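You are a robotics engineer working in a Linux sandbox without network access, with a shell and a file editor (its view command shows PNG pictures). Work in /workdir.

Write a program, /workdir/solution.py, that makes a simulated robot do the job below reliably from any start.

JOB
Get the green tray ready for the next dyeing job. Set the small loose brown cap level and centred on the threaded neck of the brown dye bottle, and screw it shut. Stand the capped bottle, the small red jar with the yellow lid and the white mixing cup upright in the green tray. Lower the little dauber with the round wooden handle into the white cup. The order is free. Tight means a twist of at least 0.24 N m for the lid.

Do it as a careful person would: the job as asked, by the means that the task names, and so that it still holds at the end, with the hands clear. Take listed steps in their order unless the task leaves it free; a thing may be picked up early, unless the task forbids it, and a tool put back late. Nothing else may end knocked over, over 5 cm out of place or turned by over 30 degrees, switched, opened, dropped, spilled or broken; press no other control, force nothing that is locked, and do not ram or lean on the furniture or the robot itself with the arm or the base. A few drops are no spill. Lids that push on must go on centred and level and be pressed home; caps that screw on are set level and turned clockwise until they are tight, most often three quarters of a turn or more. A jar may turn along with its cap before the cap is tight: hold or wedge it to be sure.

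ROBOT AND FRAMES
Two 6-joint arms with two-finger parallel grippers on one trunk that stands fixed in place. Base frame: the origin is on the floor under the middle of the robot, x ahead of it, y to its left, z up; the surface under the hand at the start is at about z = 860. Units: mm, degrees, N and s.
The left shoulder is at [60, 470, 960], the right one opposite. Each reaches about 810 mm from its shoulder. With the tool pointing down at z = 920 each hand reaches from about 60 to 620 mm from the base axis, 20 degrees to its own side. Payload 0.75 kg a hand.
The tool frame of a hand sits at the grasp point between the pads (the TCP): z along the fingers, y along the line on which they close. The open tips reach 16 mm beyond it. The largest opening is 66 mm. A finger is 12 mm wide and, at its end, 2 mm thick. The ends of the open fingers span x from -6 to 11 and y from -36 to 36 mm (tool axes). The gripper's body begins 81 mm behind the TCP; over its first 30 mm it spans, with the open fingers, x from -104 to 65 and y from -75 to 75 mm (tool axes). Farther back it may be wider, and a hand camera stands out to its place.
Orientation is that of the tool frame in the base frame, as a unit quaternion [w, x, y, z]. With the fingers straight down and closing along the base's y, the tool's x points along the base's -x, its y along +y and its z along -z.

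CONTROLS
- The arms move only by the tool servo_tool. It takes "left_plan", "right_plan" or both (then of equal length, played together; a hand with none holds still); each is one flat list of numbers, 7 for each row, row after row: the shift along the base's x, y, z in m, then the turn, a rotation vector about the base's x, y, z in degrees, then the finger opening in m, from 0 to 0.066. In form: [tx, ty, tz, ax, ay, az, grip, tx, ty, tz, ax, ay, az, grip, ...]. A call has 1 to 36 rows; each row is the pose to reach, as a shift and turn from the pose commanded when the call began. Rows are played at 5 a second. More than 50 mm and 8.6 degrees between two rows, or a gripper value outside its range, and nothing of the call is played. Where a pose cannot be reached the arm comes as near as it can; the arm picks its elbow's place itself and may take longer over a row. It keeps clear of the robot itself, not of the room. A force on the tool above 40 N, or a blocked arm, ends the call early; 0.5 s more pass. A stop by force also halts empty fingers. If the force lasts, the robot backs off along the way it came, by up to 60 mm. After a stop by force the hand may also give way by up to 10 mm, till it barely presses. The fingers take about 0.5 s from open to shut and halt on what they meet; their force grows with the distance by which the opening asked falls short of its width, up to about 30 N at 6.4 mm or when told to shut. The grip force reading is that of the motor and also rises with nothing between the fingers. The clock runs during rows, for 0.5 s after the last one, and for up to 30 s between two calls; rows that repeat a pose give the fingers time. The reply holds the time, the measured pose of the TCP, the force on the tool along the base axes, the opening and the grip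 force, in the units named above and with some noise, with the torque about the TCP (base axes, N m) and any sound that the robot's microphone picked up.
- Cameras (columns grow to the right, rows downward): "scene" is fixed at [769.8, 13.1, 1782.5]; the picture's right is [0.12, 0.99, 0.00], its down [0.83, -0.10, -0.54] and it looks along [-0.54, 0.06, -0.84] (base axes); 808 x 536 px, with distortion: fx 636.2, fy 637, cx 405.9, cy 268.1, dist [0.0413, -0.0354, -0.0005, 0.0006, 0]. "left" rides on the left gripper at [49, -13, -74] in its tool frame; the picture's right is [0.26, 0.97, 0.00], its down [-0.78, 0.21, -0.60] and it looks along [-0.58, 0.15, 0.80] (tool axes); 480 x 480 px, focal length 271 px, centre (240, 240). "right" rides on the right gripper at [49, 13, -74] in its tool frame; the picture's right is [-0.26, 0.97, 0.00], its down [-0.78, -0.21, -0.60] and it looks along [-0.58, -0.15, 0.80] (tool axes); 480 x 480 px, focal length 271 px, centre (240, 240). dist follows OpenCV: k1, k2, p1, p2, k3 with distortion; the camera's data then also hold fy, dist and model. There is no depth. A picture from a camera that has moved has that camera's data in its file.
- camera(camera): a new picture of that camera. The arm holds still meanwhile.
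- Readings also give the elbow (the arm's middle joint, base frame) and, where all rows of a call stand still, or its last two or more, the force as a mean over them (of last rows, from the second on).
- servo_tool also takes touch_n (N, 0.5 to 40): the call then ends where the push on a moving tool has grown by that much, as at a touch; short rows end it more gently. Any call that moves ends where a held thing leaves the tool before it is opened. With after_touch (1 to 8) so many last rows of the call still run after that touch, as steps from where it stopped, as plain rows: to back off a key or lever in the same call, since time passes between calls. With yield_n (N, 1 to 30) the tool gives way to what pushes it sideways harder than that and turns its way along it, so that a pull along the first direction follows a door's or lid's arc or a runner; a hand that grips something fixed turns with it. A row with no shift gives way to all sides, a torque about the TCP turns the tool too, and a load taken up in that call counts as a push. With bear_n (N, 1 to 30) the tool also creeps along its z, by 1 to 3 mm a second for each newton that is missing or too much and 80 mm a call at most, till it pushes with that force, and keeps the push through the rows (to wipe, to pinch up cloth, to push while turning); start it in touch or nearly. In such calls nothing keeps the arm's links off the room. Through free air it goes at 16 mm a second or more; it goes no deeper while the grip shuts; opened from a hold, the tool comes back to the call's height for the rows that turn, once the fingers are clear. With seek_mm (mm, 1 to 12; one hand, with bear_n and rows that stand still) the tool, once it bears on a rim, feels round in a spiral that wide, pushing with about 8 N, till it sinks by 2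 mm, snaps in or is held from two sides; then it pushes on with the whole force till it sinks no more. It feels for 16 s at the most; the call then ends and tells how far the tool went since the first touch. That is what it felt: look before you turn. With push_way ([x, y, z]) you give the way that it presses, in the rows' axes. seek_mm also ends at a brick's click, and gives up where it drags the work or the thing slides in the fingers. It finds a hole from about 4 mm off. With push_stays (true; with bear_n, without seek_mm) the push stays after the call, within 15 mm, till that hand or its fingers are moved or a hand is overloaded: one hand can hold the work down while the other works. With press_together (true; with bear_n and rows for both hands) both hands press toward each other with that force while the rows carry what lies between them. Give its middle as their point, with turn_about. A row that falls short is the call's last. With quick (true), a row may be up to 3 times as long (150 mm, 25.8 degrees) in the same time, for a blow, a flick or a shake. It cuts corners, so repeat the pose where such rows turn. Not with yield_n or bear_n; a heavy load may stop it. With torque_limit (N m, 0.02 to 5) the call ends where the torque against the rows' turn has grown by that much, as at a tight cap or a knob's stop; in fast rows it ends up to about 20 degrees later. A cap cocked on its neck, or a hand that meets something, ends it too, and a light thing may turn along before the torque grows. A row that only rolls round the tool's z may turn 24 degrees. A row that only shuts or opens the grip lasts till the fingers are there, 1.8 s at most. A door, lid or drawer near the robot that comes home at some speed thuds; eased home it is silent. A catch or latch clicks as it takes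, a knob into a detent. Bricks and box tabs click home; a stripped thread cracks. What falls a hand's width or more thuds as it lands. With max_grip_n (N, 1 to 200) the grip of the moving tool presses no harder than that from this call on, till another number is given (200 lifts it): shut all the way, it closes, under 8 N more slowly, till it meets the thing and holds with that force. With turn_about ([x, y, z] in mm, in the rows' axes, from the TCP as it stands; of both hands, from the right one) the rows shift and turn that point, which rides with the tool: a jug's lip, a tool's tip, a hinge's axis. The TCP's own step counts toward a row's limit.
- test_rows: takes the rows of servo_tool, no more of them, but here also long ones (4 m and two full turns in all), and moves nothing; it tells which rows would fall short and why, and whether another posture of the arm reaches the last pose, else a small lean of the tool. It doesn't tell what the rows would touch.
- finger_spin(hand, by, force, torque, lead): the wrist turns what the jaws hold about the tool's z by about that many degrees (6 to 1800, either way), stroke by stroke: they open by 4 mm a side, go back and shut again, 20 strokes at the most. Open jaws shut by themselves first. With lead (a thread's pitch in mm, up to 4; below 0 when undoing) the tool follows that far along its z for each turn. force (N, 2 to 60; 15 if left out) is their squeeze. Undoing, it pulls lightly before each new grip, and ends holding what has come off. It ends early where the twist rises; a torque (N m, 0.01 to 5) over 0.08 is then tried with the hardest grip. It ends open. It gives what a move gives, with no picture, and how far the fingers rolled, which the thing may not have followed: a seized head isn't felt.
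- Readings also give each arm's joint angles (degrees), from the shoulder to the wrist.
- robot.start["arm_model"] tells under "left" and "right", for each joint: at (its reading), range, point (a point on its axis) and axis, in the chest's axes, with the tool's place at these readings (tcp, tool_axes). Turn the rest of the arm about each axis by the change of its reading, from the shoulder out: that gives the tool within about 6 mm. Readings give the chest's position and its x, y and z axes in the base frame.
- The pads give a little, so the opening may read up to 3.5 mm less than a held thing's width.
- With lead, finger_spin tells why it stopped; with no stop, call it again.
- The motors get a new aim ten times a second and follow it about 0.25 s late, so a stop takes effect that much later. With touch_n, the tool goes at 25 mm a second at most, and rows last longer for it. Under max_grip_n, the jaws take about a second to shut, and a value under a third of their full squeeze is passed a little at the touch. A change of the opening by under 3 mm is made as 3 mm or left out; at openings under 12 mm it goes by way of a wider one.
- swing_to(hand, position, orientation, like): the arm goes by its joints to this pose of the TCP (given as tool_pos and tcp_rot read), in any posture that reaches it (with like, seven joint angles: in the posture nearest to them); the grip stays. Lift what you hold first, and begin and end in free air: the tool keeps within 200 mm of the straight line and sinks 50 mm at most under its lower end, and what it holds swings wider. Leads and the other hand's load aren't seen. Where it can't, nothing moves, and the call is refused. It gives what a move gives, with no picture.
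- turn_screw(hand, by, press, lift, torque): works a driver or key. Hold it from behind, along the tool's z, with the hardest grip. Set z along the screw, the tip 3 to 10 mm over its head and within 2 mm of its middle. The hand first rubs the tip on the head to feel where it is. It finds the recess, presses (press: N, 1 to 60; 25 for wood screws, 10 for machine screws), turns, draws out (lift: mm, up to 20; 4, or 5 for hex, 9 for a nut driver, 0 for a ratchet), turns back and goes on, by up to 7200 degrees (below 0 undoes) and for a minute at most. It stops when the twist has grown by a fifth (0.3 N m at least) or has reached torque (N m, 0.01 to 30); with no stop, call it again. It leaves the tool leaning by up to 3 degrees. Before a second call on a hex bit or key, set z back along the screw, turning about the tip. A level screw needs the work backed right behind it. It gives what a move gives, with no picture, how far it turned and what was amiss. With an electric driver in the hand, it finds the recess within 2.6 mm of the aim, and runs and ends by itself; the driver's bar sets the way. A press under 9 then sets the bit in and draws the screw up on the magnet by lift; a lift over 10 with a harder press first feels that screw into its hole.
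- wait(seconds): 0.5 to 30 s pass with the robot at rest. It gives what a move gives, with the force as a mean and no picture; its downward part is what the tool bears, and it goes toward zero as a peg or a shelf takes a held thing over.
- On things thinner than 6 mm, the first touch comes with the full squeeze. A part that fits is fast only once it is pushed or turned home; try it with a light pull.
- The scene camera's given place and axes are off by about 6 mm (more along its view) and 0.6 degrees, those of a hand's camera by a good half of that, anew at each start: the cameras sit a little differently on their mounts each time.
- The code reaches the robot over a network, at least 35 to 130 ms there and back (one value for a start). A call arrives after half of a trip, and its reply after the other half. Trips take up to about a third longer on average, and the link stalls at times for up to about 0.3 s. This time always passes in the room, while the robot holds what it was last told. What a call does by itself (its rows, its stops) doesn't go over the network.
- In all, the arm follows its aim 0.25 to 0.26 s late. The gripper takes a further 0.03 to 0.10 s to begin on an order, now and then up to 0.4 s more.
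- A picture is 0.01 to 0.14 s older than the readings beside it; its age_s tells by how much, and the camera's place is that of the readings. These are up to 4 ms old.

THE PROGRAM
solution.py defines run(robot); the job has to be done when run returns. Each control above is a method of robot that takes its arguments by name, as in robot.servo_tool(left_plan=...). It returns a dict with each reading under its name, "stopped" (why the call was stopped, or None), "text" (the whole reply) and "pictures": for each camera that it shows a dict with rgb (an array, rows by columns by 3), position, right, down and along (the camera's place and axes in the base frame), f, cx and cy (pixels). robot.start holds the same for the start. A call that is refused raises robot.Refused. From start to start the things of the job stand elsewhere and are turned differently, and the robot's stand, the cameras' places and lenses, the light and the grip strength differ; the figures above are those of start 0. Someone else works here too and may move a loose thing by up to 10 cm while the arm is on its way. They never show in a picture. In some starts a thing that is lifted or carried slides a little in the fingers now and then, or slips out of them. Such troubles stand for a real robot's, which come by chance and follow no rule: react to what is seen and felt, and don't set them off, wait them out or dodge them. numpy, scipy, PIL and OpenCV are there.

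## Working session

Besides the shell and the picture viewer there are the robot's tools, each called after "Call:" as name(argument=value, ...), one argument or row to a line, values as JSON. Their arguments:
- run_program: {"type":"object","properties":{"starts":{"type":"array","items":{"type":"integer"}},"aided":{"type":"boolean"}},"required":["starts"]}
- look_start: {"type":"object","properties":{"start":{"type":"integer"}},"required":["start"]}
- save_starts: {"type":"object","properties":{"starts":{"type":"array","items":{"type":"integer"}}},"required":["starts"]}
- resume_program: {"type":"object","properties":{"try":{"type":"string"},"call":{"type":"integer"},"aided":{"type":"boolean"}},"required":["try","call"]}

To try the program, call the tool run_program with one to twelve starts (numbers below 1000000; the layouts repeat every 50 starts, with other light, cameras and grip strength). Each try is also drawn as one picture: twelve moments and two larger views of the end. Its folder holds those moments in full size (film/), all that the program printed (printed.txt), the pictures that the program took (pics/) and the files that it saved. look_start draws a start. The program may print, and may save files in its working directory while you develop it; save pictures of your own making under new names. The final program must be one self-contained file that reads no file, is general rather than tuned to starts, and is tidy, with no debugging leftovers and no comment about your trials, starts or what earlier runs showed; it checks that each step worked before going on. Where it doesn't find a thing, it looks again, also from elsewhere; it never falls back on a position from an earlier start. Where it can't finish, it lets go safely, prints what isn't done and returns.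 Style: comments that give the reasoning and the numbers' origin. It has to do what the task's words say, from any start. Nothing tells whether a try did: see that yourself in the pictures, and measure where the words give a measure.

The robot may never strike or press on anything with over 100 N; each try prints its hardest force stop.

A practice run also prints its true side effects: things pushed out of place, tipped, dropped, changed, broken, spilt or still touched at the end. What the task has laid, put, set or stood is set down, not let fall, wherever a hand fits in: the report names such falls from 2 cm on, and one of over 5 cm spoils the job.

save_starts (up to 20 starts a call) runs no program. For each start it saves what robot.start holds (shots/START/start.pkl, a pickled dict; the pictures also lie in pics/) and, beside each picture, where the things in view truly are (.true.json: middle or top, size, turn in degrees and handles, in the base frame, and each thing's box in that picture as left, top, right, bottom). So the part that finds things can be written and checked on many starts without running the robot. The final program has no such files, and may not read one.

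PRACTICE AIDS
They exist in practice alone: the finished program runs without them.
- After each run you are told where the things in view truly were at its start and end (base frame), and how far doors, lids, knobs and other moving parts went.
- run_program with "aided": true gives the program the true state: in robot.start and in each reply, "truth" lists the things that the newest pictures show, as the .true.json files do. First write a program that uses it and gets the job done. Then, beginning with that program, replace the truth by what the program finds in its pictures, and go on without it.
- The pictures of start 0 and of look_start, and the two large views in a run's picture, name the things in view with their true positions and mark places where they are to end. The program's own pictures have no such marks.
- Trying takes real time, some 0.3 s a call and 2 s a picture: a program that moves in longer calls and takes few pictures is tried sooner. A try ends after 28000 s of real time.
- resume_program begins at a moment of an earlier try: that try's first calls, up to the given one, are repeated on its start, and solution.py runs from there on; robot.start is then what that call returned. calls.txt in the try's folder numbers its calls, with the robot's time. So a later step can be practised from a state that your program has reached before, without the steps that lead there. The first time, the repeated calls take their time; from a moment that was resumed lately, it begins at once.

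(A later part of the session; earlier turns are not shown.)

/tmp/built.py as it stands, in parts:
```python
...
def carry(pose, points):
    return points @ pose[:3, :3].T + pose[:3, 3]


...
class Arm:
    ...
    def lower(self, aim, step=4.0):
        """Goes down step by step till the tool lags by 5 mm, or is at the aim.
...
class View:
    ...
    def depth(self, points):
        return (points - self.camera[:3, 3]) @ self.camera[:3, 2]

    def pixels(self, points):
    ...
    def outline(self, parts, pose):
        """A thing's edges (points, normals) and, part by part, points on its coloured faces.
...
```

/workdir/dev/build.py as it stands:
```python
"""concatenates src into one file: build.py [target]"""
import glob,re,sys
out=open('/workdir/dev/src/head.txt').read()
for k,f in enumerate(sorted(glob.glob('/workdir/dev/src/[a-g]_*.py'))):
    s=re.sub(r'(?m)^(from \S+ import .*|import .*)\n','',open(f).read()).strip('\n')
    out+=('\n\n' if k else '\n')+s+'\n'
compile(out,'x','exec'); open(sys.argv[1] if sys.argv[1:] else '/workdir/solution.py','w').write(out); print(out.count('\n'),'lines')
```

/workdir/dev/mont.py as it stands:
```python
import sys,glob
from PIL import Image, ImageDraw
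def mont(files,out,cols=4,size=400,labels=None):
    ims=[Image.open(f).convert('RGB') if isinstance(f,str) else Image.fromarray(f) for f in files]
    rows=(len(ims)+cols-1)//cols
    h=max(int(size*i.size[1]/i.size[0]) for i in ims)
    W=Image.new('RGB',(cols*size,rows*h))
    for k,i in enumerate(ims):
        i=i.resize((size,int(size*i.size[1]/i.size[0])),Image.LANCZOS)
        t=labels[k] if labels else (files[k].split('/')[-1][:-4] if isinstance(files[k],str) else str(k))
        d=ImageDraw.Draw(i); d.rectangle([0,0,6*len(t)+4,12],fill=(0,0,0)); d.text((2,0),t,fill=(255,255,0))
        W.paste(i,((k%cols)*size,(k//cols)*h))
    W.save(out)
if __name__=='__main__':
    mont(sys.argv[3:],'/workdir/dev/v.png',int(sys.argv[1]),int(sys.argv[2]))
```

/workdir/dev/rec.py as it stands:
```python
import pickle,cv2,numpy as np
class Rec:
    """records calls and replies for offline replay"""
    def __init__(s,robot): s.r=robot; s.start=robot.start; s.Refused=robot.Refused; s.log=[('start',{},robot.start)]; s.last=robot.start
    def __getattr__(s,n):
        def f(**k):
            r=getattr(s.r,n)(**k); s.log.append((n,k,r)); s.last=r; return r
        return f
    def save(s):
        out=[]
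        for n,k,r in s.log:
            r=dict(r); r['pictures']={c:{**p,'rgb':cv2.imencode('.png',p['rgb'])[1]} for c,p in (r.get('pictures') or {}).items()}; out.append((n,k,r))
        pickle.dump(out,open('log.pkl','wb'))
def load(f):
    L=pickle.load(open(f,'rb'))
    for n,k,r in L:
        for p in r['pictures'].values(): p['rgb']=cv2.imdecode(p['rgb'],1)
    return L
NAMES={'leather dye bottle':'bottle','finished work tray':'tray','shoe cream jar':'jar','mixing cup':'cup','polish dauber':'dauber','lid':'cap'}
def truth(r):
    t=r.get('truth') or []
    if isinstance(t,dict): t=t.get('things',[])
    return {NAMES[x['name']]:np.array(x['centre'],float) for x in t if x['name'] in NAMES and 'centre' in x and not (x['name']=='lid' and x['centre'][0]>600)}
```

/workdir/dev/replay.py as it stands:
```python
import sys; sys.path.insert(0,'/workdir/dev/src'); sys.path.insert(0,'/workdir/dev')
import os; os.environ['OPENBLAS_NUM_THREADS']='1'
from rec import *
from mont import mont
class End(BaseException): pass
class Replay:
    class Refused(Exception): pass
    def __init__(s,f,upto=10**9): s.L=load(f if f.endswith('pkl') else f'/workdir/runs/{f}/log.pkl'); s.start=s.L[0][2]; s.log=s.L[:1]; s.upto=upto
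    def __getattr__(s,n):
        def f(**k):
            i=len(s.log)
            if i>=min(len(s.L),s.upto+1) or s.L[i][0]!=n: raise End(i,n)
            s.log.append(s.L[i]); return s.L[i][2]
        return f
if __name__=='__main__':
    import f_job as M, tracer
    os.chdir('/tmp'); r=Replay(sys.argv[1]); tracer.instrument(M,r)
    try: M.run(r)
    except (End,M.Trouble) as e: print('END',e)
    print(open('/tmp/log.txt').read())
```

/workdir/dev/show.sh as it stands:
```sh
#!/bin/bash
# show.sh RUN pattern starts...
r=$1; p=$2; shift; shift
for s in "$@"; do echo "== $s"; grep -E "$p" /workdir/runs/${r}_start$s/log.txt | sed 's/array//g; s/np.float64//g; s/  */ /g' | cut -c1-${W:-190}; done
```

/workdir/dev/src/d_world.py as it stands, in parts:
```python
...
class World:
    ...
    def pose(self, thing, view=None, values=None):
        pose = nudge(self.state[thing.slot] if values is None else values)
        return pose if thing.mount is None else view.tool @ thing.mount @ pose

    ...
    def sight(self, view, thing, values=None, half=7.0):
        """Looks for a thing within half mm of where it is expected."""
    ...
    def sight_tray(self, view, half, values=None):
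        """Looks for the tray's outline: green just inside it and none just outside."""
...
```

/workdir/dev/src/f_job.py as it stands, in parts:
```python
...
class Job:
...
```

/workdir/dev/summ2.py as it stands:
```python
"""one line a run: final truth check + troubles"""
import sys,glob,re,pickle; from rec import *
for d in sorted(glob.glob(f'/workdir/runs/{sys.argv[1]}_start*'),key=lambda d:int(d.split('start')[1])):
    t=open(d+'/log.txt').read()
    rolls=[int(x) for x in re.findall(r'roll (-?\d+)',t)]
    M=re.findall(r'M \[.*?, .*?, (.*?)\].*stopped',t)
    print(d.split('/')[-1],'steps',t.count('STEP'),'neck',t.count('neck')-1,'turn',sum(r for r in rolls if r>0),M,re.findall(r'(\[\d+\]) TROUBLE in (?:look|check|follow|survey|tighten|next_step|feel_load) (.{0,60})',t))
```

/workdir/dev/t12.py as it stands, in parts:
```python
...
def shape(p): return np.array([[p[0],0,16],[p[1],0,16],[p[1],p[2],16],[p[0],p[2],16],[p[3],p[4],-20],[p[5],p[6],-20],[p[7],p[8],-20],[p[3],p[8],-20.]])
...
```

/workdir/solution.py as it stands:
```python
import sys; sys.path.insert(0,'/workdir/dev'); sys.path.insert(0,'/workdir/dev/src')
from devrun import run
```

Call:
run_program(
  starts=[3,4,14,15,16,17,18,19],
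  aided=true,
)

```text
start 3: the program ran to its end; ended at 534 s after 284 calls; force stops 0; side effects: none; picture: runs/021_start3/film.png
truly, at the start (base frame, mm): leather dye bottle middle [438.0, 264.0, 924.0], turned -4.0 degrees; finished work tray top [455.0, -64.0, 863.0], turned 90.0 degrees; shoe cream jar middle [559.0, 311.0, 890.0], turned 92.0 degrees; mixing cup middle [286.0, -217.0, 898.0], turned -12.0 degrees; polish dauber middle [288.0, -23.0, 895.0], turned 105.0 degrees; lid middle [310.0, 36.0, 868.0], turned 90.0 degrees; finished work tray middle [455.0, -64.0, 872.0], turned 90.0 degrees; polish tin middle [570.0, -134.0, 872.0], turned -61.0 degrees; open polish tin middle [580.0, 66.0, 867.0], turned -90.0 degrees; polish tin middle [570.0, -219.0, 872.0], turned -25.0 degrees; polish drawer middle [435.0, 216.0, 740.0], slid to 0.0 (shut 0.0, open 336.0); brush drawer middle [435.0, -253.0, 740.0], slid to 0.0 (shut 0.0, open 336.0)
truly, at the end (base frame, mm): leather dye bottle middle [454.0, 17.0, 928.0], turned -28.0 degrees; finished work tray top [455.0, -64.0, 863.0], turned 90.0 degrees; shoe cream jar middle [456.0, -62.0, 894.0], turned 35.0 degrees; mixing cup middle [453.0, -139.0, 902.0], turned -18.0 degrees; polish dauber middle [454.0, -139.0, 903.0], turned 81.0 degrees
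truly, parts that move: polish drawer slides from 0 (shut) to 336 (open) mm: 0 at the start, 0 to 0 on the way, 0 at the end; brush drawer slides from 0 (shut) to 336 (open) mm: 0 at the start, 0 to 0 on the way, 0 at the end; sealer timer dial turns from 0 (shut) to 180 (open) degrees: 0 at the start, 0 to 0 on the way, 0 at the end; foil stamper switch turns from 0 (shut) to 70 (open) degrees: 0 at the start, 0 to 0 on the way, 0 at the end; foil stamper ram slides from 0 (shut) to 40 (open) mm: 0 at the start, 0 to 0 on the way, 0 at the end; sealer arm turns from 0 (shut) to 38 (open) degrees: -0 at the start, -0 to -0 on the way, -0 at the end; heel tip drawer slides from 0 (shut) to 336 (open) mm: 0 at the start, 0 to 0 on the way, 0 at the end; dye drawer slides from 0 (shut) to 336 (open) mm: 0 at the start, 0 to 0 on the way, 0 at the end
Done: bottle shut tight; bottle, jar and cup in the tray; dauber in the cup.

start 4: the program ran to its end; ended at 519 s after 255 calls; force stops 0; side effects: none; picture: runs/021_start4/film.png
truly, at the start (base frame, mm): leather dye bottle middle [288.0, 0.0, 924.0], turned 17.0 degrees; finished work tray top [405.0, -179.0, 863.0], turned 90.0 degrees; shoe cream jar middle [451.0, 31.0, 890.0], turned 169.0 degrees; mixing cup middle [276.0, -271.0, 898.0], turned 40.0 degrees; polish dauber middle [232.0, -170.0, 895.0], turned -173.0 degrees; finished work tray middle [405.0, -179.0, 872.0], turned 90.0 degrees; polish tin middle [520.0, -334.0, 872.0], turned -25.0 degrees; dusty shoe middle [551.0, 620.0, 902.0], turned -86.0 degrees; polish tin middle [520.0, -249.0, 872.0], turned -61.0 degrees; lid middle [260.0, -79.0, 868.0], turned 90.0 degrees; buckle drawer middle [385.0, 534.0, 740.0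], slid to 0.0 (shut 0.0, open 336.0); brush drawer middle [385.0, -403.0, 740.0], slid to 0.0 (shut 0.0, open 336.0); open polish tin middle [530.0, -49.0, 867.0], turned -90.0 degrees; button pack middle [670.0, -299.0, 863.0], turned -91.0 degrees; stiffened felt disc middle [685.0, 636.0, 861.0], turned -90.0 degrees; card holder middle [730.0, 400.0, 862.0], turned -95.0 degrees
truly, at the end (base frame, mm): leather dye bottle middle [404.0, -102.0, 928.0], turned 4.0 degrees; finished work tray top [405.0, -179.0, 863.0], turned 90.0 degrees; shoe cream jar middle [405.0, -177.0, 894.0], turned 156.0 degrees; mixing cup middle [402.0, -252.0, 902.0], turned 34.0 degrees; polish dauber middle [403.0, -251.0, 903.0], turned 148.0 degrees; polish tin middle [520.0, -334.0, 872.0], turned -25.0 degrees; dusty shoe middle [551.0, 620.0, 902.0], turned -86.0 degrees; brush drawer middle [385.0, -403.0, 740.0], slid to 0.0 (shut 0.0, open 336.0); polish tin middle [520.0, -249.0, 872.0], turned -61.0 degrees; buckle drawer middle [385.0, 534.0, 740.0], slid to 0.0 (shut 0.0, open 336.0); finished work tray middle [405.0, -179.0, 872.0], turned 90.0 degrees; lid middle [404.0, -102.0, 988.0], turned 142.0 degrees
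truly, parts that move: buckle drawer slides from 0 (shut) to 336 (open) mm: 0 at the start, 0 to 0 on the way, 0 at the end; brush drawer slides from 0 (shut) to 336 (open) mm: 0 at the start, 0 to 0 on the way, 0 at the end; polish drawer slides from 0 (shut) to 336 (open) mm: 0 at the start, 0 to 0 on the way, 0 at the end; sealer timer dial turns from 0 (shut) to 180 (open) degrees: 0 at the start, 0 to 0 on the way, 0 at the end; dye drawer slides from 0 (shut) to 336 (open) mm: 0 at the start, 0 to 0 on the way, 0 at the end
Done: bottle shut tight; bottle, jar and cup in the tray; dauber in the cup.

start 14: the program ran to its end; ended at 715 s after 345 calls; force stops 0; side effects: none; picture: runs/021_start14/film.png
truly, at the start (base frame, mm): leather dye bottle middle [395.0, 198.0, 924.0], turned 104.0 degrees; finished work tray top [455.0, -28.0, 863.0], turned 90.0 degrees; shoe cream jar middle [552.0, 336.0, 890.0], turned 141.0 degrees; mixing cup middle [357.0, -218.0, 898.0], turned 1.0 degrees; polish dauber middle [289.0, -99.0, 895.0], turned 92.0 degrees; lid middle [310.0, 72.0, 868.0], turned 90.0 degrees; finished work tray middle [455.0, -28.0, 872.0], turned 90.0 degrees; polish tin middle [570.0, -183.0, 872.0], turned -25.0 degrees; polish tin middle [570.0, -98.0, 872.0], turned -61.0 degrees; open polish tin middle [580.0, 102.0, 867.0], turned -90.0 degrees; brush drawer middle [435.0, -253.0, 740.0], slid to 0.0 (shut 0.0, open 336.0); polish drawer middle [435.0, 216.0, 740.0], slid to 0.0 (shut 0.0, open 336.0)
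truly, at the end (base frame, mm): leather dye bottle middle [454.0, 51.0, 928.0], turned 94.0 degrees; shoe cream jar middle [455.0, -25.0, 894.0], turned 105.0 degrees; mixing cup middle [449.0, -106.0, 902.0], turned 13.0 degrees; polish dauber middle [450.0, -104.0, 903.0], turned 72.0 degrees
truly, parts that move: brush drawer slides from 0 (shut) to 336 (open) mm: 0 at the start, 0 to 0 on the way, 0 at the end; polish drawer slides from 0 (shut) to 336 (open) mm: 0 at the start, 0 to 0 on the way, 0 at the end; sealer timer dial turns from 0 (shut) to 180 (open) degrees: 0 at the start, 0 to 0 on the way, 0 at the end; foil stamper switch turns from 0 (shut) to 70 (open) degrees: 0 at the start, 0 to 0 on the way, 0 at the end; buckle drawer slides from 0 (shut) to 336 (open) mm: 0 at the start, 0 to 0 on the way, 0 at the end; foil stamper ram slides from 0 (shut) to 40 (open) mm: 0 at the start, 0 to 0 on the way, 0 at the end; sealer arm turns from 0 (shut) to 38 (open) degrees: -0 at the start, -0 to -0 on the way, -0 at the end; heel tip drawer slides from 0 (shut) to 336 (open) mm: 0 at the start, 0 to 0 on the way, 0 at the end
Looking again: the tray is not seen where it should be.
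Looking again: the tray is not seen where it should be.
Done: bottle shut tight; bottle, jar and cup in the tray; dauber in the cup.

start 15: the program ran to its end; ended at 502 s after 248 calls; force stops 0; side effects: none; picture: runs/021_start15/film.png
truly, at the start (base frame, mm): leather dye bottle middle [292.0, 204.0, 924.0], turned -150.0 degrees; finished work tray top [405.0, -94.0, 863.0], turned 90.0 degrees; shoe cream jar middle [515.0, 268.0, 890.0], turned -70.0 degrees; mixing cup middle [288.0, -306.0, 898.0], turned -14.0 degrees; polish dauber middle [256.0, -89.0, 895.0], turned 25.0 degrees; lid middle [260.0, 6.0, 868.0], turned 90.0 degrees; finished work tray middle [405.0, -94.0, 872.0], turned 90.0 degrees; polish tin middle [520.0, -164.0, 872.0], turned -61.0 degrees; polish tin middle [520.0, -249.0, 872.0], turned -25.0 degrees; open polish tin middle [530.0, 36.0, 867.0], turned -90.0 degrees; brush drawer middle [385.0, -303.0, 740.0], slid to 0.0 (shut 0.0, open 336.0); polish drawer middle [385.0, 166.0, 740.0], slid to 0.0 (shut 0.0, open 336.0)
truly, at the end (base frame, mm): leather dye bottle middle [405.0, -92.0, 928.0], turned -162.0 degrees; finished work tray top [405.0, -94.0, 863.0], turned 90.0 degrees; shoe cream jar middle [406.0, -13.0, 894.0], turned -96.0 degrees; mixing cup middle [403.0, -168.0, 902.0], turned 7.0 degrees; polish dauber middle [404.0, -165.0, 903.0], turned 13.0 degrees; polish tin middle [520.0, -249.0, 872.0], turned -25.0 degrees; lid middle [405.0, -92.0, 988.0], turned 179.0 degrees; dusty shoe middle [551.0, 720.0, 902.0], turned -86.0 degrees
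truly, parts that move: brush drawer slides from 0 (shut) to 336 (open) mm: 0 at the start, 0 to 0 on the way, 0 at the end; polish drawer slides from 0 (shut) to 336 (open) mm: 0 at the start, 0 to 0 on the way, 0 at the end; sealer timer dial turns from 0 (shut) to 180 (open) degrees: 0 at the start, 0 to 0 on the way, 0 at the end; foil stamper switch turns from 0 (shut) to 70 (open) degrees: 0 at the start, 0 to 0 on the way, 0 at the end; foil stamper ram slides from 0 (shut) to 40 (open) mm: 0 at the start, 0 to 0 on the way, 0 at the end; sealer arm turns from 0 (shut) to 38 (open) degrees: -0 at the start, -0 to -0 on the way, -0 at the end
Done: bottle shut tight; bottle, jar and cup in the tray; dauber in the cup.

start 16: the program ran to its end; ended at 508 s after 259 calls; force stops 0; side effects: none; picture: runs/021_start16/film.png
truly, at the start (base frame, mm): leather dye bottle middle [299.0, -16.0, 924.0], turned 173.0 degrees; finished work tray top [405.0, -269.0, 863.0], turned 90.0 degrees; shoe cream jar middle [459.0, -31.0, 890.0], turned 107.0 degrees; mixing cup middle [355.0, -481.0, 898.0], turned 0.0 degrees; polish dauber middle [253.0, -281.0, 895.0], turned -72.0 degrees; lid middle [260.0, -169.0, 868.0], turned 90.0 degrees; finished work tray middle [405.0, -269.0, 872.0], turned 90.0 degrees; dusty shoe middle [551.0, 570.0, 902.0], turned -86.0 degrees; polish tin middle [520.0, -339.0, 872.0], turned -61.0 degrees; polish tin middle [520.0, -424.0, 872.0], turned -25.0 degrees
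truly, at the end (base frame, mm): leather dye bottle middle [406.0, -189.0, 928.0], turned 158.0 degrees; finished work tray top [405.0, -269.0, 863.0], turned 90.0 degrees; shoe cream jar middle [406.0, -267.0, 894.0], turned 90.0 degrees; mixing cup middle [405.0, -340.0, 902.0], turned 32.0 degrees; polish dauber middle [406.0, -340.0, 903.0], turned -94.0 degrees; lid middle [406.0, -189.0, 988.0], turned -137.0 degrees; polish tin middle [520.0, -424.0, 872.0], turned -25.0 degrees; finished work tray middle [405.0, -269.0, 872.0], turned 90.0 degrees; polish tin middle [520.0, -339.0, 872.0], turned -61.0 degrees
truly, parts that move: brush drawer slides from 0 (shut) to 336 (open) mm: 0 at the start, 0 to 0 on the way, 0 at the end; sealer timer dial turns from 0 (shut) to 180 (open) degrees: 0 at the start, 0 to 0 on the way, 0 at the end; sealer arm turns from 0 (shut) to 38 (open) degrees: -0 at the start, -0 to -0 on the way, -0 at the end; polish drawer slides from 0 (shut) to 336 (open) mm: 0 at the start, 0 to 0 on the way, 0 at the end; dye drawer slides from 0 (shut) to 336 (open) mm: 0 at the start, 0 to 0 on the way, 0 at the end; heel tip drawer slides from 0 (shut) to 336 (open) mm: 0 at the start, 0 to 0 on the way, 0 at the end
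Done: bottle shut tight; bottle, jar and cup in the tray; dauber in the cup.

start 17: the program ran to its end; ended at 922 s after 316 calls; force stops 0; side effects: none; picture: runs/021_start17/film.png
truly, at the start (base frame, mm): leather dye bottle middle [379.0, 241.0, 924.0], turned -92.0 degrees; finished work tray top [432.0, 50.0, 863.0], turned 90.0 degrees; shoe cream jar middle [600.0, 343.0, 890.0], turned -90.0 degrees; mixing cup middle [357.0, -148.0, 898.0], turned -76.0 degrees; polish dauber middle [302.0, 25.0, 895.0], turned 80.0 degrees; lid middle [287.0, 150.0, 868.0], turned 90.0 degrees; finished work tray middle [432.0, 50.0, 872.0], turned 90.0 degrees; polish tin middle [547.0, -105.0, 872.0], turned -25.0 degrees; polish tin middle [547.0, -20.0, 872.0], turned -61.0 degrees; open polish tin middle [557.0, 180.0, 867.0], turned -90.0 degrees; polish drawer middle [435.0, 216.0, 740.0], slid to 0.0 (shut 0.0, open 336.0); brush drawer middle [435.0, -253.0, 740.0], slid to 0.0 (shut 0.0, open 336.0)
truly, at the end (base frame, mm): leather dye bottle middle [379.0, 241.0, 924.0], turned -92.0 degrees; finished work tray top [432.0, 50.0, 863.0], turned 90.0 degrees; shoe cream jar middle [432.0, 51.0, 894.0], turned -121.0 degrees; mixing cup middle [434.0, -33.0, 902.0], turned -81.0 degrees; polish dauber middle [301.0, -59.0, 875.0], turned -25.0 degrees; lid middle [287.0, 150.0, 868.0], turned 90.0 degrees
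truly, parts that move: polish drawer slides from 0 (shut) to 336 (open) mm: 0 at the start, 0 to 0 on the way, 0 at the end; brush drawer slides from 0 (shut) to 336 (open) mm: 0 at the start, 0 to 0 on the way, 0 at the end; sealer timer dial turns from 0 (shut) to 180 (open) degrees: 0 at the start, 0 to 0 on the way, 0 at the end; foil stamper switch turns from 0 (shut) to 70 (open) degrees: 0 at the start, 0 to 0 on the way, 0 at the end; foil stamper ram slides from 0 (shut) to 40 (open) mm: 0 at the start, 0 to 0 on the way, 0 at the end; sealer arm turns from 0 (shut) to 38 (open) degrees: -0 at the start, -0 to -0 on the way, -0 at the end; dye drawer slides from 0 (shut) to 336 (open) mm: 0 at the start, 0 to 0 on the way, 0 at the end
Looking again: the right arm did not arrive: stopped in row 10 (right hand): the held thing left the tool; the commanded pose is now the measured one.
Looking again: the dauber is not found.
Looking again: the dauber is not found.
Looking again: the dauber is not found.
Looking again: the dauber is not found.
Looking again: the dauber is not found.
Looking again: the dauber is not found.
Looking again: the dauber is not found.
Looking again: the dauber is not found.
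Looking again: the dauber is not found.
Not done: dauber, cap, bottle

start 18: the program ran to its end; ended at 793 s after 337 calls; force stops 0; side effects: none; picture: runs/021_start18/film.png
truly, at the start (base frame, mm): leather dye bottle middle [352.0, 30.0, 924.0], turned -42.0 degrees; finished work tray top [405.0, -218.0, 863.0], turned 90.0 degrees; shoe cream jar middle [448.0, 16.0, 890.0], turned 113.0 degrees; mixing cup middle [306.0, -435.0, 898.0], turned -167.0 degrees; polish dauber middle [294.0, -192.0, 895.0], turned 137.0 degrees; finished work tray middle [405.0, -218.0, 872.0], turned 90.0 degrees; polish tin middle [520.0, -373.0, 872.0], turned -25.0 degrees; dusty shoe middle [551.0, 620.0, 902.0], turned -86.0 degrees; polish tin middle [520.0, -288.0, 872.0], turned -61.0 degrees; lid middle [260.0, -118.0, 868.0], turned 90.0 degrees; open polish tin middle [530.0, -88.0, 867.0], turned -90.0 degrees; stiffened felt disc middle [685.0, 636.0, 861.0], turned -90.0 degrees; button pack middle [670.0, -338.0, 863.0], turned -91.0 degrees; card holder middle [730.0, 400.0, 862.0], turned -95.0 degrees; button pack middle [670.0, -243.0, 863.0], turned -92.0 degrees; faded bag flap middle [650.0, 210.0, 862.0], turned -90.0 degrees
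truly, at the end (base frame, mm): leather dye bottle middle [404.0, -215.0, 928.0], turned -37.0 degrees; finished work tray top [405.0, -218.0, 863.0], turned 90.0 degrees; shoe cream jar middle [404.0, -135.0, 894.0], turned 92.0 degrees; mixing cup middle [406.0, -296.0, 902.0], turned -162.0 degrees; polish dauber middle [407.0, -296.0, 903.0], turned 112.0 degrees; lid middle [404.0, -215.0, 988.0], turned -125.0 degrees; polish tin middle [520.0, -373.0, 872.0], turned -25.0 degrees; finished work tray middle [405.0, -218.0, 872.0], turned 90.0 degrees; dusty shoe middle [551.0, 620.0, 902.0], turned -86.0 degrees; polish tin middle [520.0, -288.0, 872.0], turned -61.0 degrees
truly, parts that move: brush drawer slides from 0 (shut) to 336 (open) mm: 0 at the start, 0 to 0 on the way, 0 at the end; sealer timer dial turns from 0 (shut) to 180 (open) degrees: 0 at the start, 0 to 0 on the way, 0 at the end; polish drawer slides from 0 (shut) to 336 (open) mm: 0 at the start, 0 to 0 on the way, 0 at the end; dye drawer slides from 0 (shut) to 336 (open) mm: 0 at the start, 0 to 0 on the way, 0 at the end; heel tip drawer slides from 0 (shut) to 336 (open) mm: 0 at the start, 0 to 0 on the way, 0 at the end; sealer arm turns from 0 (shut) to 38 (open) degrees: -0 at the start, -0 to -0 on the way, -0 at the end
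Looking again: the jar is not seen where it should be.
Looking again: the left arm did not arrive: left hand out of reach, approached as far as the arm can: row 27 (row 27: the arm can't take that pose from this posture; short by 19.0 mm and 6.0 degrees).
Looking again: the bottle is not seen where it should be.
Done: bottle shut tight; bottle, jar and cup in the tray; dauber in the cup.

start 19: the program ran to its end; ended at 728 s after 373 calls; force stops 0; side effects: none; picture: runs/021_start19/film.png
truly, at the start (base frame, mm): leather dye bottle middle [438.0, 25.0, 924.0], turned 76.0 degrees; finished work tray top [405.0, -208.0, 863.0], turned 90.0 degrees; shoe cream jar middle [379.0, 177.0, 890.0], turned 127.0 degrees; mixing cup middle [361.0, -431.0, 898.0], turned -63.0 degrees; polish dauber middle [249.0, -169.0, 895.0], turned -30.0 degrees; dusty shoe middle [551.0, 620.0, 902.0], turned -86.0 degrees; finished work tray middle [405.0, -208.0, 872.0], turned 90.0 degrees; polish tin middle [520.0, -363.0, 872.0], turned -25.0 degrees; polish tin middle [520.0, -278.0, 872.0], turned -61.0 degrees; lid middle [260.0, -108.0, 868.0], turned 90.0 degrees; stiffened felt disc middle [685.0, 636.0, 861.0], turned -90.0 degrees; card holder middle [730.0, 400.0, 862.0], turned -95.0 degrees; button pack middle [670.0, -328.0, 863.0], turned -91.0 degrees; faded bag flap middle [650.0, 210.0, 862.0], turned -90.0 degrees; open polish tin middle [530.0, -78.0, 867.0], turned -90.0 degrees; stiffened felt disc middle [685.0, 698.0, 861.0], turned -90.0 degrees
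truly, at the end (base frame, mm): leather dye bottle middle [406.0, -128.0, 928.0], turned 69.0 degrees; finished work tray top [405.0, -208.0, 863.0], turned 90.0 degrees; shoe cream jar middle [407.0, -206.0, 894.0], turned 84.0 degrees; mixing cup middle [406.0, -282.0, 902.0], turned -26.0 degrees; polish dauber middle [407.0, -283.0, 903.0], turned -53.0 degrees; polish tin middle [520.0, -363.0, 872.0], turned -25.0 degrees; dusty shoe middle [551.0, 620.0, 902.0], turned -86.0 degrees; lid middle [406.0, -128.0, 988.0], turned -145.0 degrees; finished work tray middle [405.0, -208.0, 872.0], turned 90.0 degrees; polish tin middle [520.0, -278.0, 872.0], turned -61.0 degrees
truly, parts that move: brush drawer slides from 0 (shut) to 336 (open) mm: 0 at the start, 0 to 0 on the way, 0 at the end; sealer timer dial turns from 0 (shut) to 180 (open) degrees: 0 at the start, 0 to 0 on the way, 0 at the end; polish drawer slides from 0 (shut) to 336 (open) mm: 0 at the start, 0 to 0 on the way, 0 at the end; dye drawer slides from 0 (shut) to 336 (open) mm: 0 at the start, 0 to 0 on the way, 0 at the end
Looking again: the right arm did not arrive: stopped in row 4 (right hand): the held thing left the tool; the commanded pose is now the measured one.
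Done: bottle shut tight; bottle, jar and cup in the tray; dauber in the cup.
```

```bash
cd /workdir/dev; python3 build.py /workdir/dev/fallback.py; python3 summ2.py 021; W=170 ./show.sh 021 'STEP|TROUBLE|load|grip' 17 | head -60; W=170 ./show.sh 021 'STEP|TROUBLE in (follow|look|check)' 19 18 14
```

```text
1519 lines
021_start3 steps 8 neck 1 turn 261 ['-0.37'] []
021_start4 steps 7 neck 1 turn 264 ['-0.3'] []
021_start14 steps 9 neck 1 turn 264 ['-0.3'] [('[83]', 'the tray is not seen where it should be'), ('[124]', 'the tray is not seen where it should be')]
021_start15 steps 6 neck 2 turn 281 ['-0.3'] []
021_start16 steps 7 neck 2 turn 268 ['-0.22'] []
021_start17 steps 3 neck -1 turn 0 [] [('[98]', 'the right arm did not arrive: stopped in row 10 (right hand)'), ('[125]', 'the dauber is not found'), ('[149]', 'the dauber is not found'), ('[173]', 'the dauber is not found'), ('[197]', 'the dauber is not found'), ('[220]', 'the dauber is not found'), ('[244]', 'the dauber is not found'), ('[268]', 'the dauber is not found'), ('[292]', 'the dauber is not found'), ('[316]', 'the dauber is not found')]
021_start18 steps 10 neck 1 turn 284 ['-0.23'] [('[115]', 'the jar is not seen where it should be'), ('[168]', 'the left arm did not arrive: left hand out of reach, approac'), ('[226]', 'the bottle is not seen where it should be')]
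021_start19 steps 9 neck 5 turn 265 ['-0.28'] [('[66]', 'the right arm did not arrive: stopped in row 4 (right hand):')]
== 17
[26] STEP ('jar', 'left', 18, (0, 0), ([430.8, 50. , 863. ]), 5, (943.9986012631266))
[35] grip left (0,) 49.3 [600.2 340.7 892.3 18. 0.3]
[38] load jar 0.39 [ 0.1 0.1 -1.4 -0.2 0.1]
[40] load jar 0.46 [ 0. 0.2 -1.4 -0.2 0. ]
[42] load jar 0.44 [ 0.1 0.1 -1.4 -0.2 0.1]
[44] load jar 0.43 [ 0.1 0.2 -1.4 -0.2 0. ]
[46] load jar 0.41 [ 0.1 0.2 -1.4 -0.1 0.1]
[48] load jar 0.44 [ 0.1 0.2 -1.4 -0.1 0.1]
[50] load jar 0.47 [ 0.1 0.2 -1.4 -0.2 0.1]
[57] grip left (66.0,) 65.7 [430.9 49.6 898.3 18.2 -0. ]
[59] STEP ('cup', 'right', 24, (0, 0), ([430.7, -27.8, 863. ]), 4, (967.0000904643537))
[67] grip right (0,) 4.7 [ 378.4 -172.4 922.7 24. 0.2]
[70] load cup 0.25 [ 5.4 -5.1 0.8 -4. -6.2]
[72] load cup 0.31 [ 4.1 -4.4 0.4 -3.2 -5.5]
[74] load cup 0.35 [ 3.4 -4. 0.1 -2.4 -5.2]
[76] load cup 0.33 [ 2.7 -4.1 -0.9 -2.7 -4.3]
[78] load cup 0.33 [ 2.2 -3.7 -1.4 -2.4 -3.8]
[86] grip right (22,) 22.3 [451.7 -49.4 925.5 24.2 0.1]
[88] STEP ('dauber', 'right', 24, (0, 0), ([432.3, -32.4, 870. ]), 7, (1023.0000311043101))
[97] grip right (0,) 19.2 [301. 25.7 922.8 24.3 0.3]
[98] TROUBLE in follow the right arm did not arrive: stopped in row 10 (right hand): the held thing left the tool; the commanded pose is now the measured one
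[99] grip right (32,) 31.9 [ 303.5 28.1 1014.9 23.5 -0.1]
[125] TROUBLE in survey the dauber is not found
[149] TROUBLE in survey the dauber is not found
[173] TROUBLE in survey the dauber is not found
[197] TROUBLE in survey the dauber is not found
[220] TROUBLE in survey the dauber is not found
[244] TROUBLE in survey the dauber is not found
[268] TROUBLE in survey the dauber is not found
[292] TROUBLE in survey the dauber is not found
[316] TROUBLE in survey the dauber is not found
== 19
[25] STEP ('jar', 'left', 6, (0, 0), ([270., 0., 860.]), 1, (905.0))
[53] STEP ('jar', 'right', 6, (0, 0), ([ 402.9, -205.9, 863. ]), 3, (937.9985291164152))
[66] TROUBLE in follow the right arm did not arrive: stopped in row 4 (right hand): the held thing left the tool; the commanded pose is now the measured one
[92] STEP ('jar', 'right', 6, (0, 0), ([ 402.9, -206. , 863. ]), 3, (937.9984794894307))
[125] STEP ('cup', 'right', 0, (0, 0), ([ 403.1, -284.1, 863. ]), 3, (972.9996471095042))
[157] STEP ('dauber', 'right', 0, (0, 0), ([ 403.7, -281.8, 870. ]), 5, (1022.9996571501839))
[188] STEP ('bottle', 'right', 36, (0, 0), ([ 270., -220., 860.]), 5, (972.0006336665173))
[221] STEP ('right', 45)
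[287] STEP ('right', 0)
[319] STEP ('bottle', 'right', 0, (0, 0), ([ 402.6, -128.4, 863. ]), 2, (974.997209585594))
== 18
[25] STEP ('cup', 'right', 0, (0, 0), ([ 407. , -294.8, 863. ]), 2, (966.9990724649341))
[54] STEP ('dauber', 'right', 0, (0, 0), ([ 410.5, -297.4, 870. ]), 5, (1022.9991601835687))
[84] STEP ('bottle', 'right', 24, (0, 0), ([ 275., -220., 860.]), 4, (972.0001615198545))
[113] STEP ('jar', 'right', 30, (0, 0), ([ 408.4, -138.4, 863. ]), 10, (937.9988880017523))
[115] TROUBLE in look the jar is not seen where it should be
[140] STEP ('right', 60)
[166] STEP ('right', 0)
[168] TROUBLE in follow the left arm did not arrive: left hand out of reach, approached as far as the arm can: row 27 (row 27: the arm can't take that pose from this post
[192] STEP ('right', 0)
[222] STEP ('bottle', 'right', 0, (0, -30), ([ 406.7, -215.3, 863. ]), 3, (974.9985246405723))
[226] TROUBLE in look the bottle is not seen where it should be
[250] STEP ('bottle', 'right', 0, (0, -30), ([ 406., -216., 863.]), 3, (974.9986741249718))
[278] STEP ('jar', 'left', 48, (0, 0), ([ 406.5, -138.1, 863. ]), 17, (937.9972054369338))
== 14
[25] STEP ('jar', 'left', 36, (0, 0), ([455.5, -24.9, 863. ]), 8, (943.9991885486793))
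[63] STEP ('cup', 'right', 12, (0, 0), ([ 455.9, -102.7, 863. ]), 4, (966.9998886667711))
[83] TROUBLE in check the tray is not seen where it should be
[121] STEP ('cup', 'right', 12, (0, 0), ([ 454.7, -102.6, 863. ]), 4, (966.9995934281711))
[124] TROUBLE in check the tray is not seen where it should be
[148] STEP ('cup', 'right', 12, (0, 0), ([ 455.6, -102.9, 863. ]), 4, (966.9994356342396))
[176] STEP ('dauber', 'right', 18, (0, 0), ([ 455.2, -100.8, 870. ]), 6, (1022.9995299911036))
[204] STEP ('bottle', 'left', 0, (0, 0), ([320., 200., 860.]), 1, (942.000062258203))
[229] STEP ('left', 15)
[258] STEP ('left', 0)
[289] STEP ('bottle', 'left', 24, (0, 0), ([456. , 53.3, 863. ]), 4, (974.998714110389))
```

View /workdir/runs/021_start17/film.png

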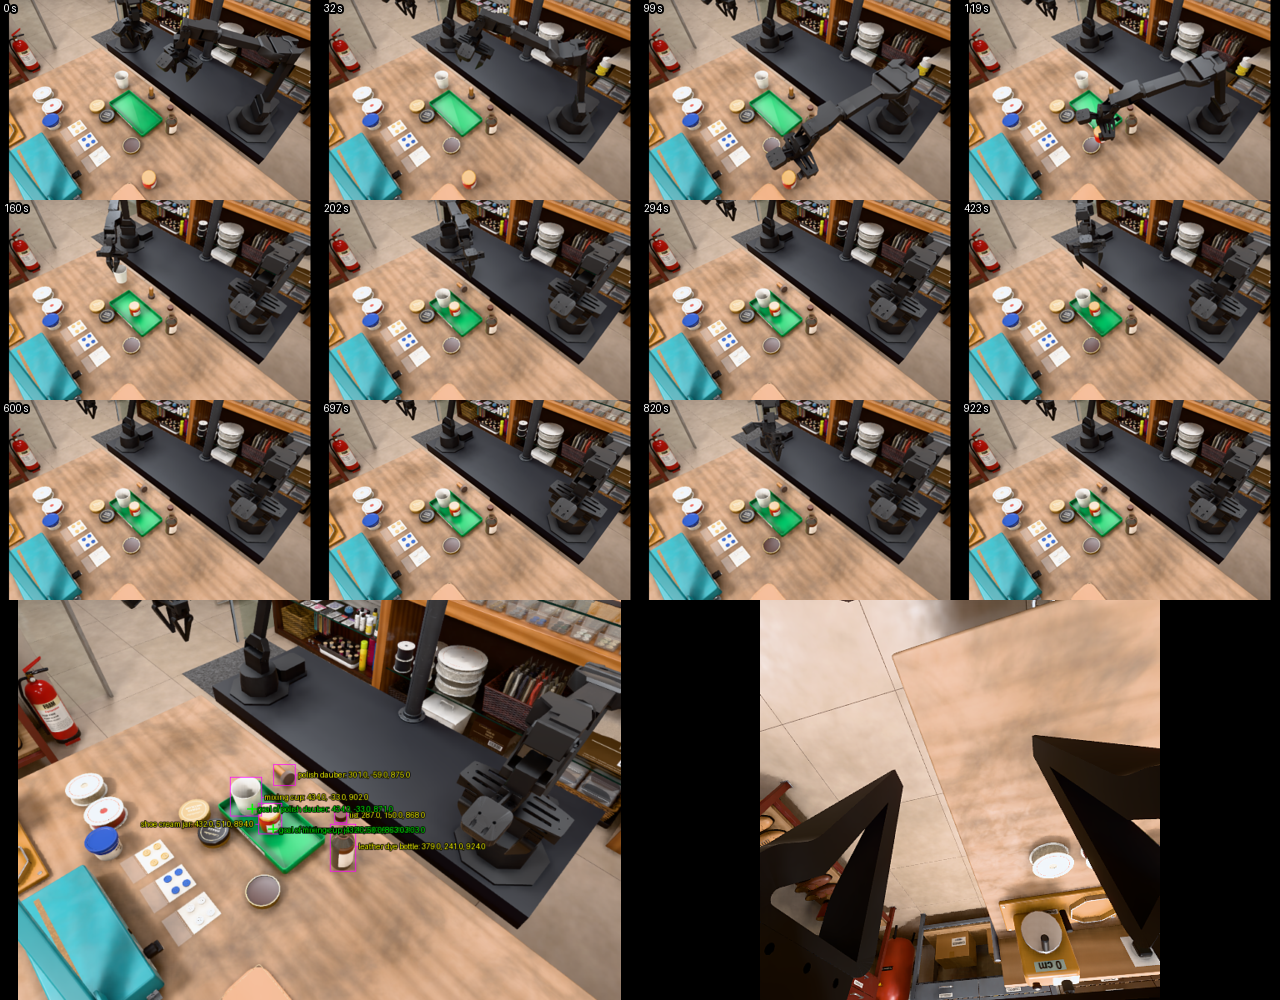

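```bash
cd /workdir/dev; cat dump.py; python3 - <<'EOF'
from rec import *
np.set_printoptions(precision=1,suppress=True,linewidth=200)
for run,a,b,th in (('021_start17',96,102,'dauber'),('021_start19',60,72,'jar')):
    L=load(f'/workdir/runs/{run}/log.pkl')
    for i in range(a,b):
        n,k,r=L[i]
        print(i,n,len(k.get('right_plan',[]))//7,r.get('time_s'),r.get('right_tool_pos'),r.get('right_width'),r.get('right_grasp_force'),truth(r).get(th),[l for l in r.get('text','').splitlines() if 'sound' in l.lower() or 'hear' in l.lower()])
m=L[0][2]['arm_model']['right']; print(m['range'], m['at'])
L=load('/workdir/runs/021_start17/log.pkl'); print(L[98][2]['text']); print([x for x in L[125][2]['truth'] if 'dauber' in x['name']] if L[125][2].get('truth') else [[x for x in L[i][2]['truth'] if 'dauber' in x['name']] for i in range(100,104) if L[i][2].get('truth')])
EOF
```

```text
import sys; from rec import *
np.set_printoptions(precision=1,suppress=True,linewidth=200)
L=load(f'/workdir/runs/{sys.argv[1]}/log.pkl'); a,b=int(sys.argv[2]),int(sys.argv[3]); name=sys.argv[4] if len(sys.argv)>4 else None
for i in range(a,min(b+1,len(L))):
    n,k,r=L[i]; t=[(x['centre'],x.get('tilt'),x.get('yaw')) for x in r.get('truth') or [] if NAMES.get(x['name'])==name and 'centre' in x and x['centre'][0]<620]
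    h='left' if 'left_plan' in k or k.get('hand')=='left' else 'right'
    if n=='camera': print(i,'cam',k['camera'],t)
    else: print(i,h[0],'t%.1f'%r['time_s'],r[h+'_tool_pos'],'w',r[h+'_width'],'F',r[h+'_ft_force'],'M',r[h+'_moment'],t,(r['stopped'] or '')[:90],[l for l in r['text'].split('\n') if 'sound' in l or 'heard' in l] or '')
96 servo_tool 4 197.3 [300.4, 26.4, 924.2] 32.2 0.0 [302.  25. 895.] []
97 servo_tool 2 198.6 [300.5, 26.5, 924.4] 19.2 33.0 [302.  25. 895.] []
98 servo_tool 12 201.6 [303.6, 28.8, 1016.7] 0.0 24.0 [301. -59. 875.] []
99 servo_tool 2 202.8 [303.6, 28.8, 1016.5] 31.9 0.2 [301. -59. 875.] []
100 servo_tool 11 205.6 [294.4, 7.3, 1100.8] 31.9 0.0 [301. -59. 875.] []
101 servo_tool 24 211.1 [299.8, -477.2, 1134.8] 31.9 0.0 [301. -59. 875.] []
60 servo_tool 4 145.7 [270.2, -1.5, 941.4] 66.0 0.0 [272.   0. 890.] []
61 camera 0 None None None None [272.   0. 890.] []
62 servo_tool 8 148.1 [273.1, -0.8, 902.3] 66.0 0.1 [272.   0. 890.] []
63 servo_tool 4 149.5 [272.0, 1.5, 893.7] 66.0 0.1 [272.   0. 890.] []
64 servo_tool 2 151.2 [271.3, 1.8, 893.8] 50.3 32.9 [272.   0. 890.] []
65 servo_tool 7 153.2 [272.7, 2.9, 930.4] 50.3 33.2 [274.   1. 927.] []
66 servo_tool 4 155.1 [271.6, -0.2, 942.6] 0.0 23.6 [265.   5. 890.] []
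67 servo_tool 2 156.4 [272.0, 0.8, 942.7] 65.8 0.0 [265.   5. 890.] []
68 servo_tool 11 159.2 [271.1, -4.1, 1032.9] 65.8 0.1 [265.   5. 890.] []
69 servo_tool 24 164.6 [302.1, -471.8, 1132.9] 65.8 0.0 [265.   5. 890.] []
70 camera 0 None None None None [265.   5. 890.] []
71 servo_tool 0 169.9 [302.0, -472.0, 1132.8] 65.8 0.0 [265.   5. 890.] []
[[-175.0, 175.0], [-104.0, 70.0], [0.0, 0.0], [2.0, 178.0], [-175.0, 175.0], [-105.0, 126.0], [-175.0, 175.0]] [20.48, -15.52, 0.0, 94.38, -0.01, 101.56, 20.33]
time_s: 201.6
left_tool_pos: [300.5, 472.8, 1136.4]
left_tcp_rot: [0.011, 0.003, 1.0, 0.02]
left_ft_force: [-0.5, -0.3, 0.5]
left_moment: [-0.07, 0.0, -0.03]
left_width: 65.7
left_grasp_force: 0.1
left_joint angles: [1.2, -21.5, 0.0, 97.0, -2.4, 103.3, 0.2]
left_elbow: [5.9, 471.0, 1261.0]
right_tool_pos: [303.6, 28.8, 1016.7]
right_tcp_rot: [0.174, -0.483, 0.851, 0.112]
right_ft_force: [-0.9, 0.6, 0.4]
right_moment: [-0.18, 0.11, -0.04]
right_width: 0.0
right_grasp_force: 24.0
right_joint angles: [64.2, 23.5, 0.0, 68.7, -0.8, 63.9, 5.1]
right_elbow: [136.0, -313.1, 1211.2]
right joints allow a turn about the tool's z of: [170.0, -180.0]
chest position: [0.0, 0.1, 959.9]
chest axes: [[1.0, 0.0, 0.0], [0.0, 1.0, 0.0], [0.0, 0.0, 1.0]]
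stopped in row 10 (right hand): the held thing left the tool; the commanded pose is now the measured one
[{'name': 'polish dauber', 'centre': [301.0, -59.0, 875.0], 'size': [38.0, 38.0, 70.0], 'yaw': -25.0, 'tilt': 98, 'foot_top_z': [845.0, 904.0]}]
```

```bash
cd /workdir/dev; W=200 ./show.sh 021 '^\[(11[3-5]|16[5-9]|22[2-6])\]|find (jar|bottle)' 18 | head -40; W=220 ./show.sh 021 'neck|lower' 19 | sed -n 5,24p; W=200 ./show.sh 021 '^\[(7[6-9]|8[0-4]|12[1-4])\]' 14
```

```text
== 18
[25] find jar True [452.5 16.4 860. ] [448. 16. 890.] [0.52, 0.28]
[25] find bottle True [355. 29.6 860. ] [352. 30. 924.] [0.45, 0.25]
[113] look ('bottle', ([ 276.2, -218.5, 860. ]), ([ 272., -219., 924.]))
[113] STEP ('jar', 'right', 30, (0, 0), ([ 408.4, -138.4, 863. ]), 10, (937.9988880017523))
[115] TROUBLE in look the jar is not seen where it should be
[140] find jar True [499.8 -15.1 860. ] [497. -14. 890.] [0.53, 0.25]
[140] find bottle True [ 273.6 -220.6 860. ] [ 272. -219. 924.] [0.46, 0.26]
[166] look ('cap', ([ 275.4, -219.6, 976.1]), ([ 272., -220., 986.]))
[166] STEP ('right', 0)
[168] TROUBLE in follow the left arm did not arrive: left hand out of reach, approached as far as the arm can: row 27 (row 27: the arm can't take that pose from this posture; short by 19.0 mm and 6.0 
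[192] find jar True [500.3 -15.1 860. ] [497. -14. 890.] [0.53, 0.26]
[192] find bottle True [ 273.6 -221.2 860. ] [ 272. -220. 924.] [0.4, 0.26]
[222] look ('bottle', ([ 275.3, -233.4, 860. ]), ([ 271., -220., 924.]))
[222] STEP ('bottle', 'right', 0, (0, -30), ([ 406.7, -215.3, 863. ]), 3, (974.9985246405723))
[226] TROUBLE in look the bottle is not seen where it should be
[250] find jar True [499. -15.3 860. ] [497. -14. 890.] [0.53, 0.25]
[250] find bottle True [ 271.2 -220.5 860. ] [ 271. -220. 924.] [0.41, 0.28]
[337] find jar True [ 407.3 -136.1 863. ] [ 404. -135. 894.] [0.51, 0.25]
[337] find bottle True [ 406.4 -216.7 863. ] [ 404. -215. 928.] [0.34, 0.26]
[185] lower [ 0.6 -0.2 8.7 0.4 -0. ] F [-8.8 -4.8 6.4] [ 407. -282. 903.]
[218] lower [ 1.7 1.4 10.2 0.9 0.3] F [ 1.4 -2.2 3.6] [ 273. -219. 924.]
[233] neck [272.59, -219.09, 987.28] cap [-0.77, 0.06, -2.18, -0.03, 0.58, 0.0] [ 273. -219. 924.]
[235] neck [272.62, -218.99, 986.91] cap [-1.22, 0.11, -1.65, 0.02, 1.3, 0.0] [ 273. -219. 924.]
[246] lower [ 0.5 0.3 14.2 0.7 -0. ] F [-0.8 -0.4 12.3] [ 275. -218. 996.]
[248] neck [272.64, -219.62, 987.47] cap [-1.11, 0.13, -1.81, -0.01, 1.31, -0.0] [ 273. -219. 924.]
[255] lower [ 0.2 0.9 13.4 0.5 0.5] F [-0.3 -1.3 9.4] [ 275. -219. 996.]
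[257] neck [272.76, -219.06, 987.16] cap [-1.74, 0.23, -1.21, 0.01, 2.51, -0.0] [ 274. -219. 924.]
[264] lower [ 0.2 0.4 14.6 0.4 -0.1] F [-4.9 -6.9 -2.1] [ 275. -219. 996.]
[266] neck [272.88, -218.99, 987.41] cap [-1.22, 0.24, -1.71, -0.01, 1.6, -0.0] [ 274. -219. 924.]
[273] lower [ 0.4 0.7 13.5 0.7 -0. ] F [-0.5 0.3 7. ] [ 275. -218. 996.]
[275] neck [272.75, -218.94, 987.05] cap [-1.18, 0.22, -1.8, 0.07, 1.64, -0.0] [ 274. -219. 924.]
[284] lower [ 1.2 -0.1 4.5 0.5 -0.1] F [-1.1 -1.7 11.4] [ 275. -219. 987.]
[346] lower [ 0.9 0.8 11.1 0.8 -0.3] F [2.7 4.3 5.1] [ 406. -128. 928.]
== 14
[76] load cup 0.36 [-2.3 -7.1 -1.8 -5.7 -2.4]
[78] load cup 0.38 [-2. -7.2 -3.3 -6.1 -2.2]
[80] load cup 0.4 [-2.3 -7. -1.7 -5. -1.4]
[82] load cup 0.48 [-2. -7.1 -3.4 -5.4 -1.1]
[83] TROUBLE in check the tray is not seen where it should be
[121] find tray True [455.1 -36.6 860. ] [455. -28. 872.] [0.82, 0.8]
[121] find cup True [ 354.3 -211.4 860. ] [ 355. -213. 898.] [0.63, 0.29]
[121] find jar True [456.6 -23.7 863. ] [455. -25. 894.] [0.51, 0.28]
[121] find bottle True [393.8 200.3 860. ] [395. 198. 924.] [0.46, 0.16]
[121] find dauber True [288.7 -97.9 860. ] [289. -99. 895.] [0.54, 0.12]
[121] find cap True [308.7 73.4 860. ] [310. 72. 868.] [0.62, 0.16]
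[121] STEP ('cup', 'right', 12, (0, 0), ([ 454.7, -102.6, 863. ]), 4, (966.9995934281711))
[123] look ('cup', ([ 355.7, -211. , 860. ]), ([ 355., -213., 898.]))
[124] TROUBLE in check the tray is not seen where it should be
```

```bash
cd /workdir/dev; cat > at.py <<'EOF'
"""replays a run up to a call and hands out the job: J,r=at(run,call)"""
from replay import *
import f_job as M
np.set_printoptions(precision=1,suppress=True,linewidth=200)
def at(run,call,hook=None):
    r=Replay(run,call); box=[]; old=M.Job.__init__; views=[]; os_=M.Job.shoot
    def init(s,robot): old(s,robot); box.append(s)
    def shoot(s,*a): v=os_(s,*a); v.call=len(r.log)-1; views.append(v); del views[:-14]; return v
    M.Job.__init__=init; M.Job.shoot=shoot
    try: M.run(r)
    except End as e: print('END',e)
    M.Job.__init__=old; M.Job.shoot=os_
    return box[0],r,views
def draw(v,W,things,z=1):
    im=cv2.resize(v.rgb.astype(np.uint8),None,fx=z,fy=z,interpolation=cv2.INTER_CUBIC)
    for th in things:
        if v.depth(M.carry(W.pose(th,v),th.corners)).min()<15: continue
        for p in v.pixels(v.outline(th.parts,W.pose(th,v))[0]): cv2.circle(im,tuple(int(x) for x in np.round((p+.5)*z-.5)),1 if z>1 else 0,(0,0,255),-1)
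    return im
def show(ims,cols=3,size=480):
    ims=[cv2.resize(i,(size*i.shape[1]//i.shape[0],size)) for i in ims]; w=max(i.shape[1] for i in ims)
    ims=[np.pad(i,((0,0),(0,w-i.shape[1]),(0,0))) for i in ims]; ims+=[ims[0]*0]*(-len(ims)%cols)
    cv2.imwrite('/workdir/dev/v.png',np.vstack([np.hstack(ims[k:k+cols]) for k in range(0,len(ims),cols)])[...,::-1])
EOF
cat > /tmp/a.py <<'EOF'
from at import *
J,r,V=at('021_start14',83); W=J.world
ims=[]
for v in V[-2:]:
    s=W.sight_tray(v,36); print(v.call,v.name,s.shift,s.score,s.share,W.sight_tray(v,1).score); ims.append(draw(v,W,[W.tray]))
print(W.state[W.tray.slot]); show(ims,2)
EOF
PYTHONPATH=. python3 /tmp/a.py &
cat > /tmp/b.py <<'EOF'
from at import *
J,r,V=at('021_start18',222); W=J.world
print([ (v.call,v.name) for v in V]); print(J.arms[0].errors, J.arms[0].aim)
vs=[v for v in V if v.name=='left'][-3:]
W.put(W.bottle,[272,-220,860])
ims=[draw(v,W,[W.bottle]) for v in vs]
for v in vs: s=W.sight(v,W.bottle); print(v.call,s.shift,s.score,s.share)
cv2.imwrite('/workdir/dev/v2.png',np.hstack(ims)[...,::-1])
n,k,x=r.L[168]; print(x['text'][-900:]); print(np.reshape(k['left_plan'],(-1,7))[20:,:6]*[1000,1000,1000,1,1,1]); print(r.L[167][2]['left_joint angles'])
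EOF
PYTHONPATH=. python3 /tmp/b.py; wait
```

```text
Traceback (most recent call last):
Traceback (most recent call last):
  File "/tmp/a.py", line 1, in <module>
    from at import *
  File "/workdir/dev/at.py", line 2, in <module>
    from replay import *
  File "/workdir/dev/replay.py", line 3, in <module>
    from rec import *
  File "/workdir/dev/rec.py", line 1, in <module>
    import pickle,cv2,numpy as np
ModuleNotFoundError: No module named 'cv2'
  File "/tmp/b.py", line 1, in <module>
    from at import *
  File "/workdir/dev/at.py", line 2, in <module>
    from replay import *
  File "/workdir/dev/replay.py", line 3, in <module>
    from rec import *
  File "/workdir/dev/rec.py", line 1, in <module>
    import pickle,cv2,numpy as np
ModuleNotFoundError: No module named 'cv2'
```

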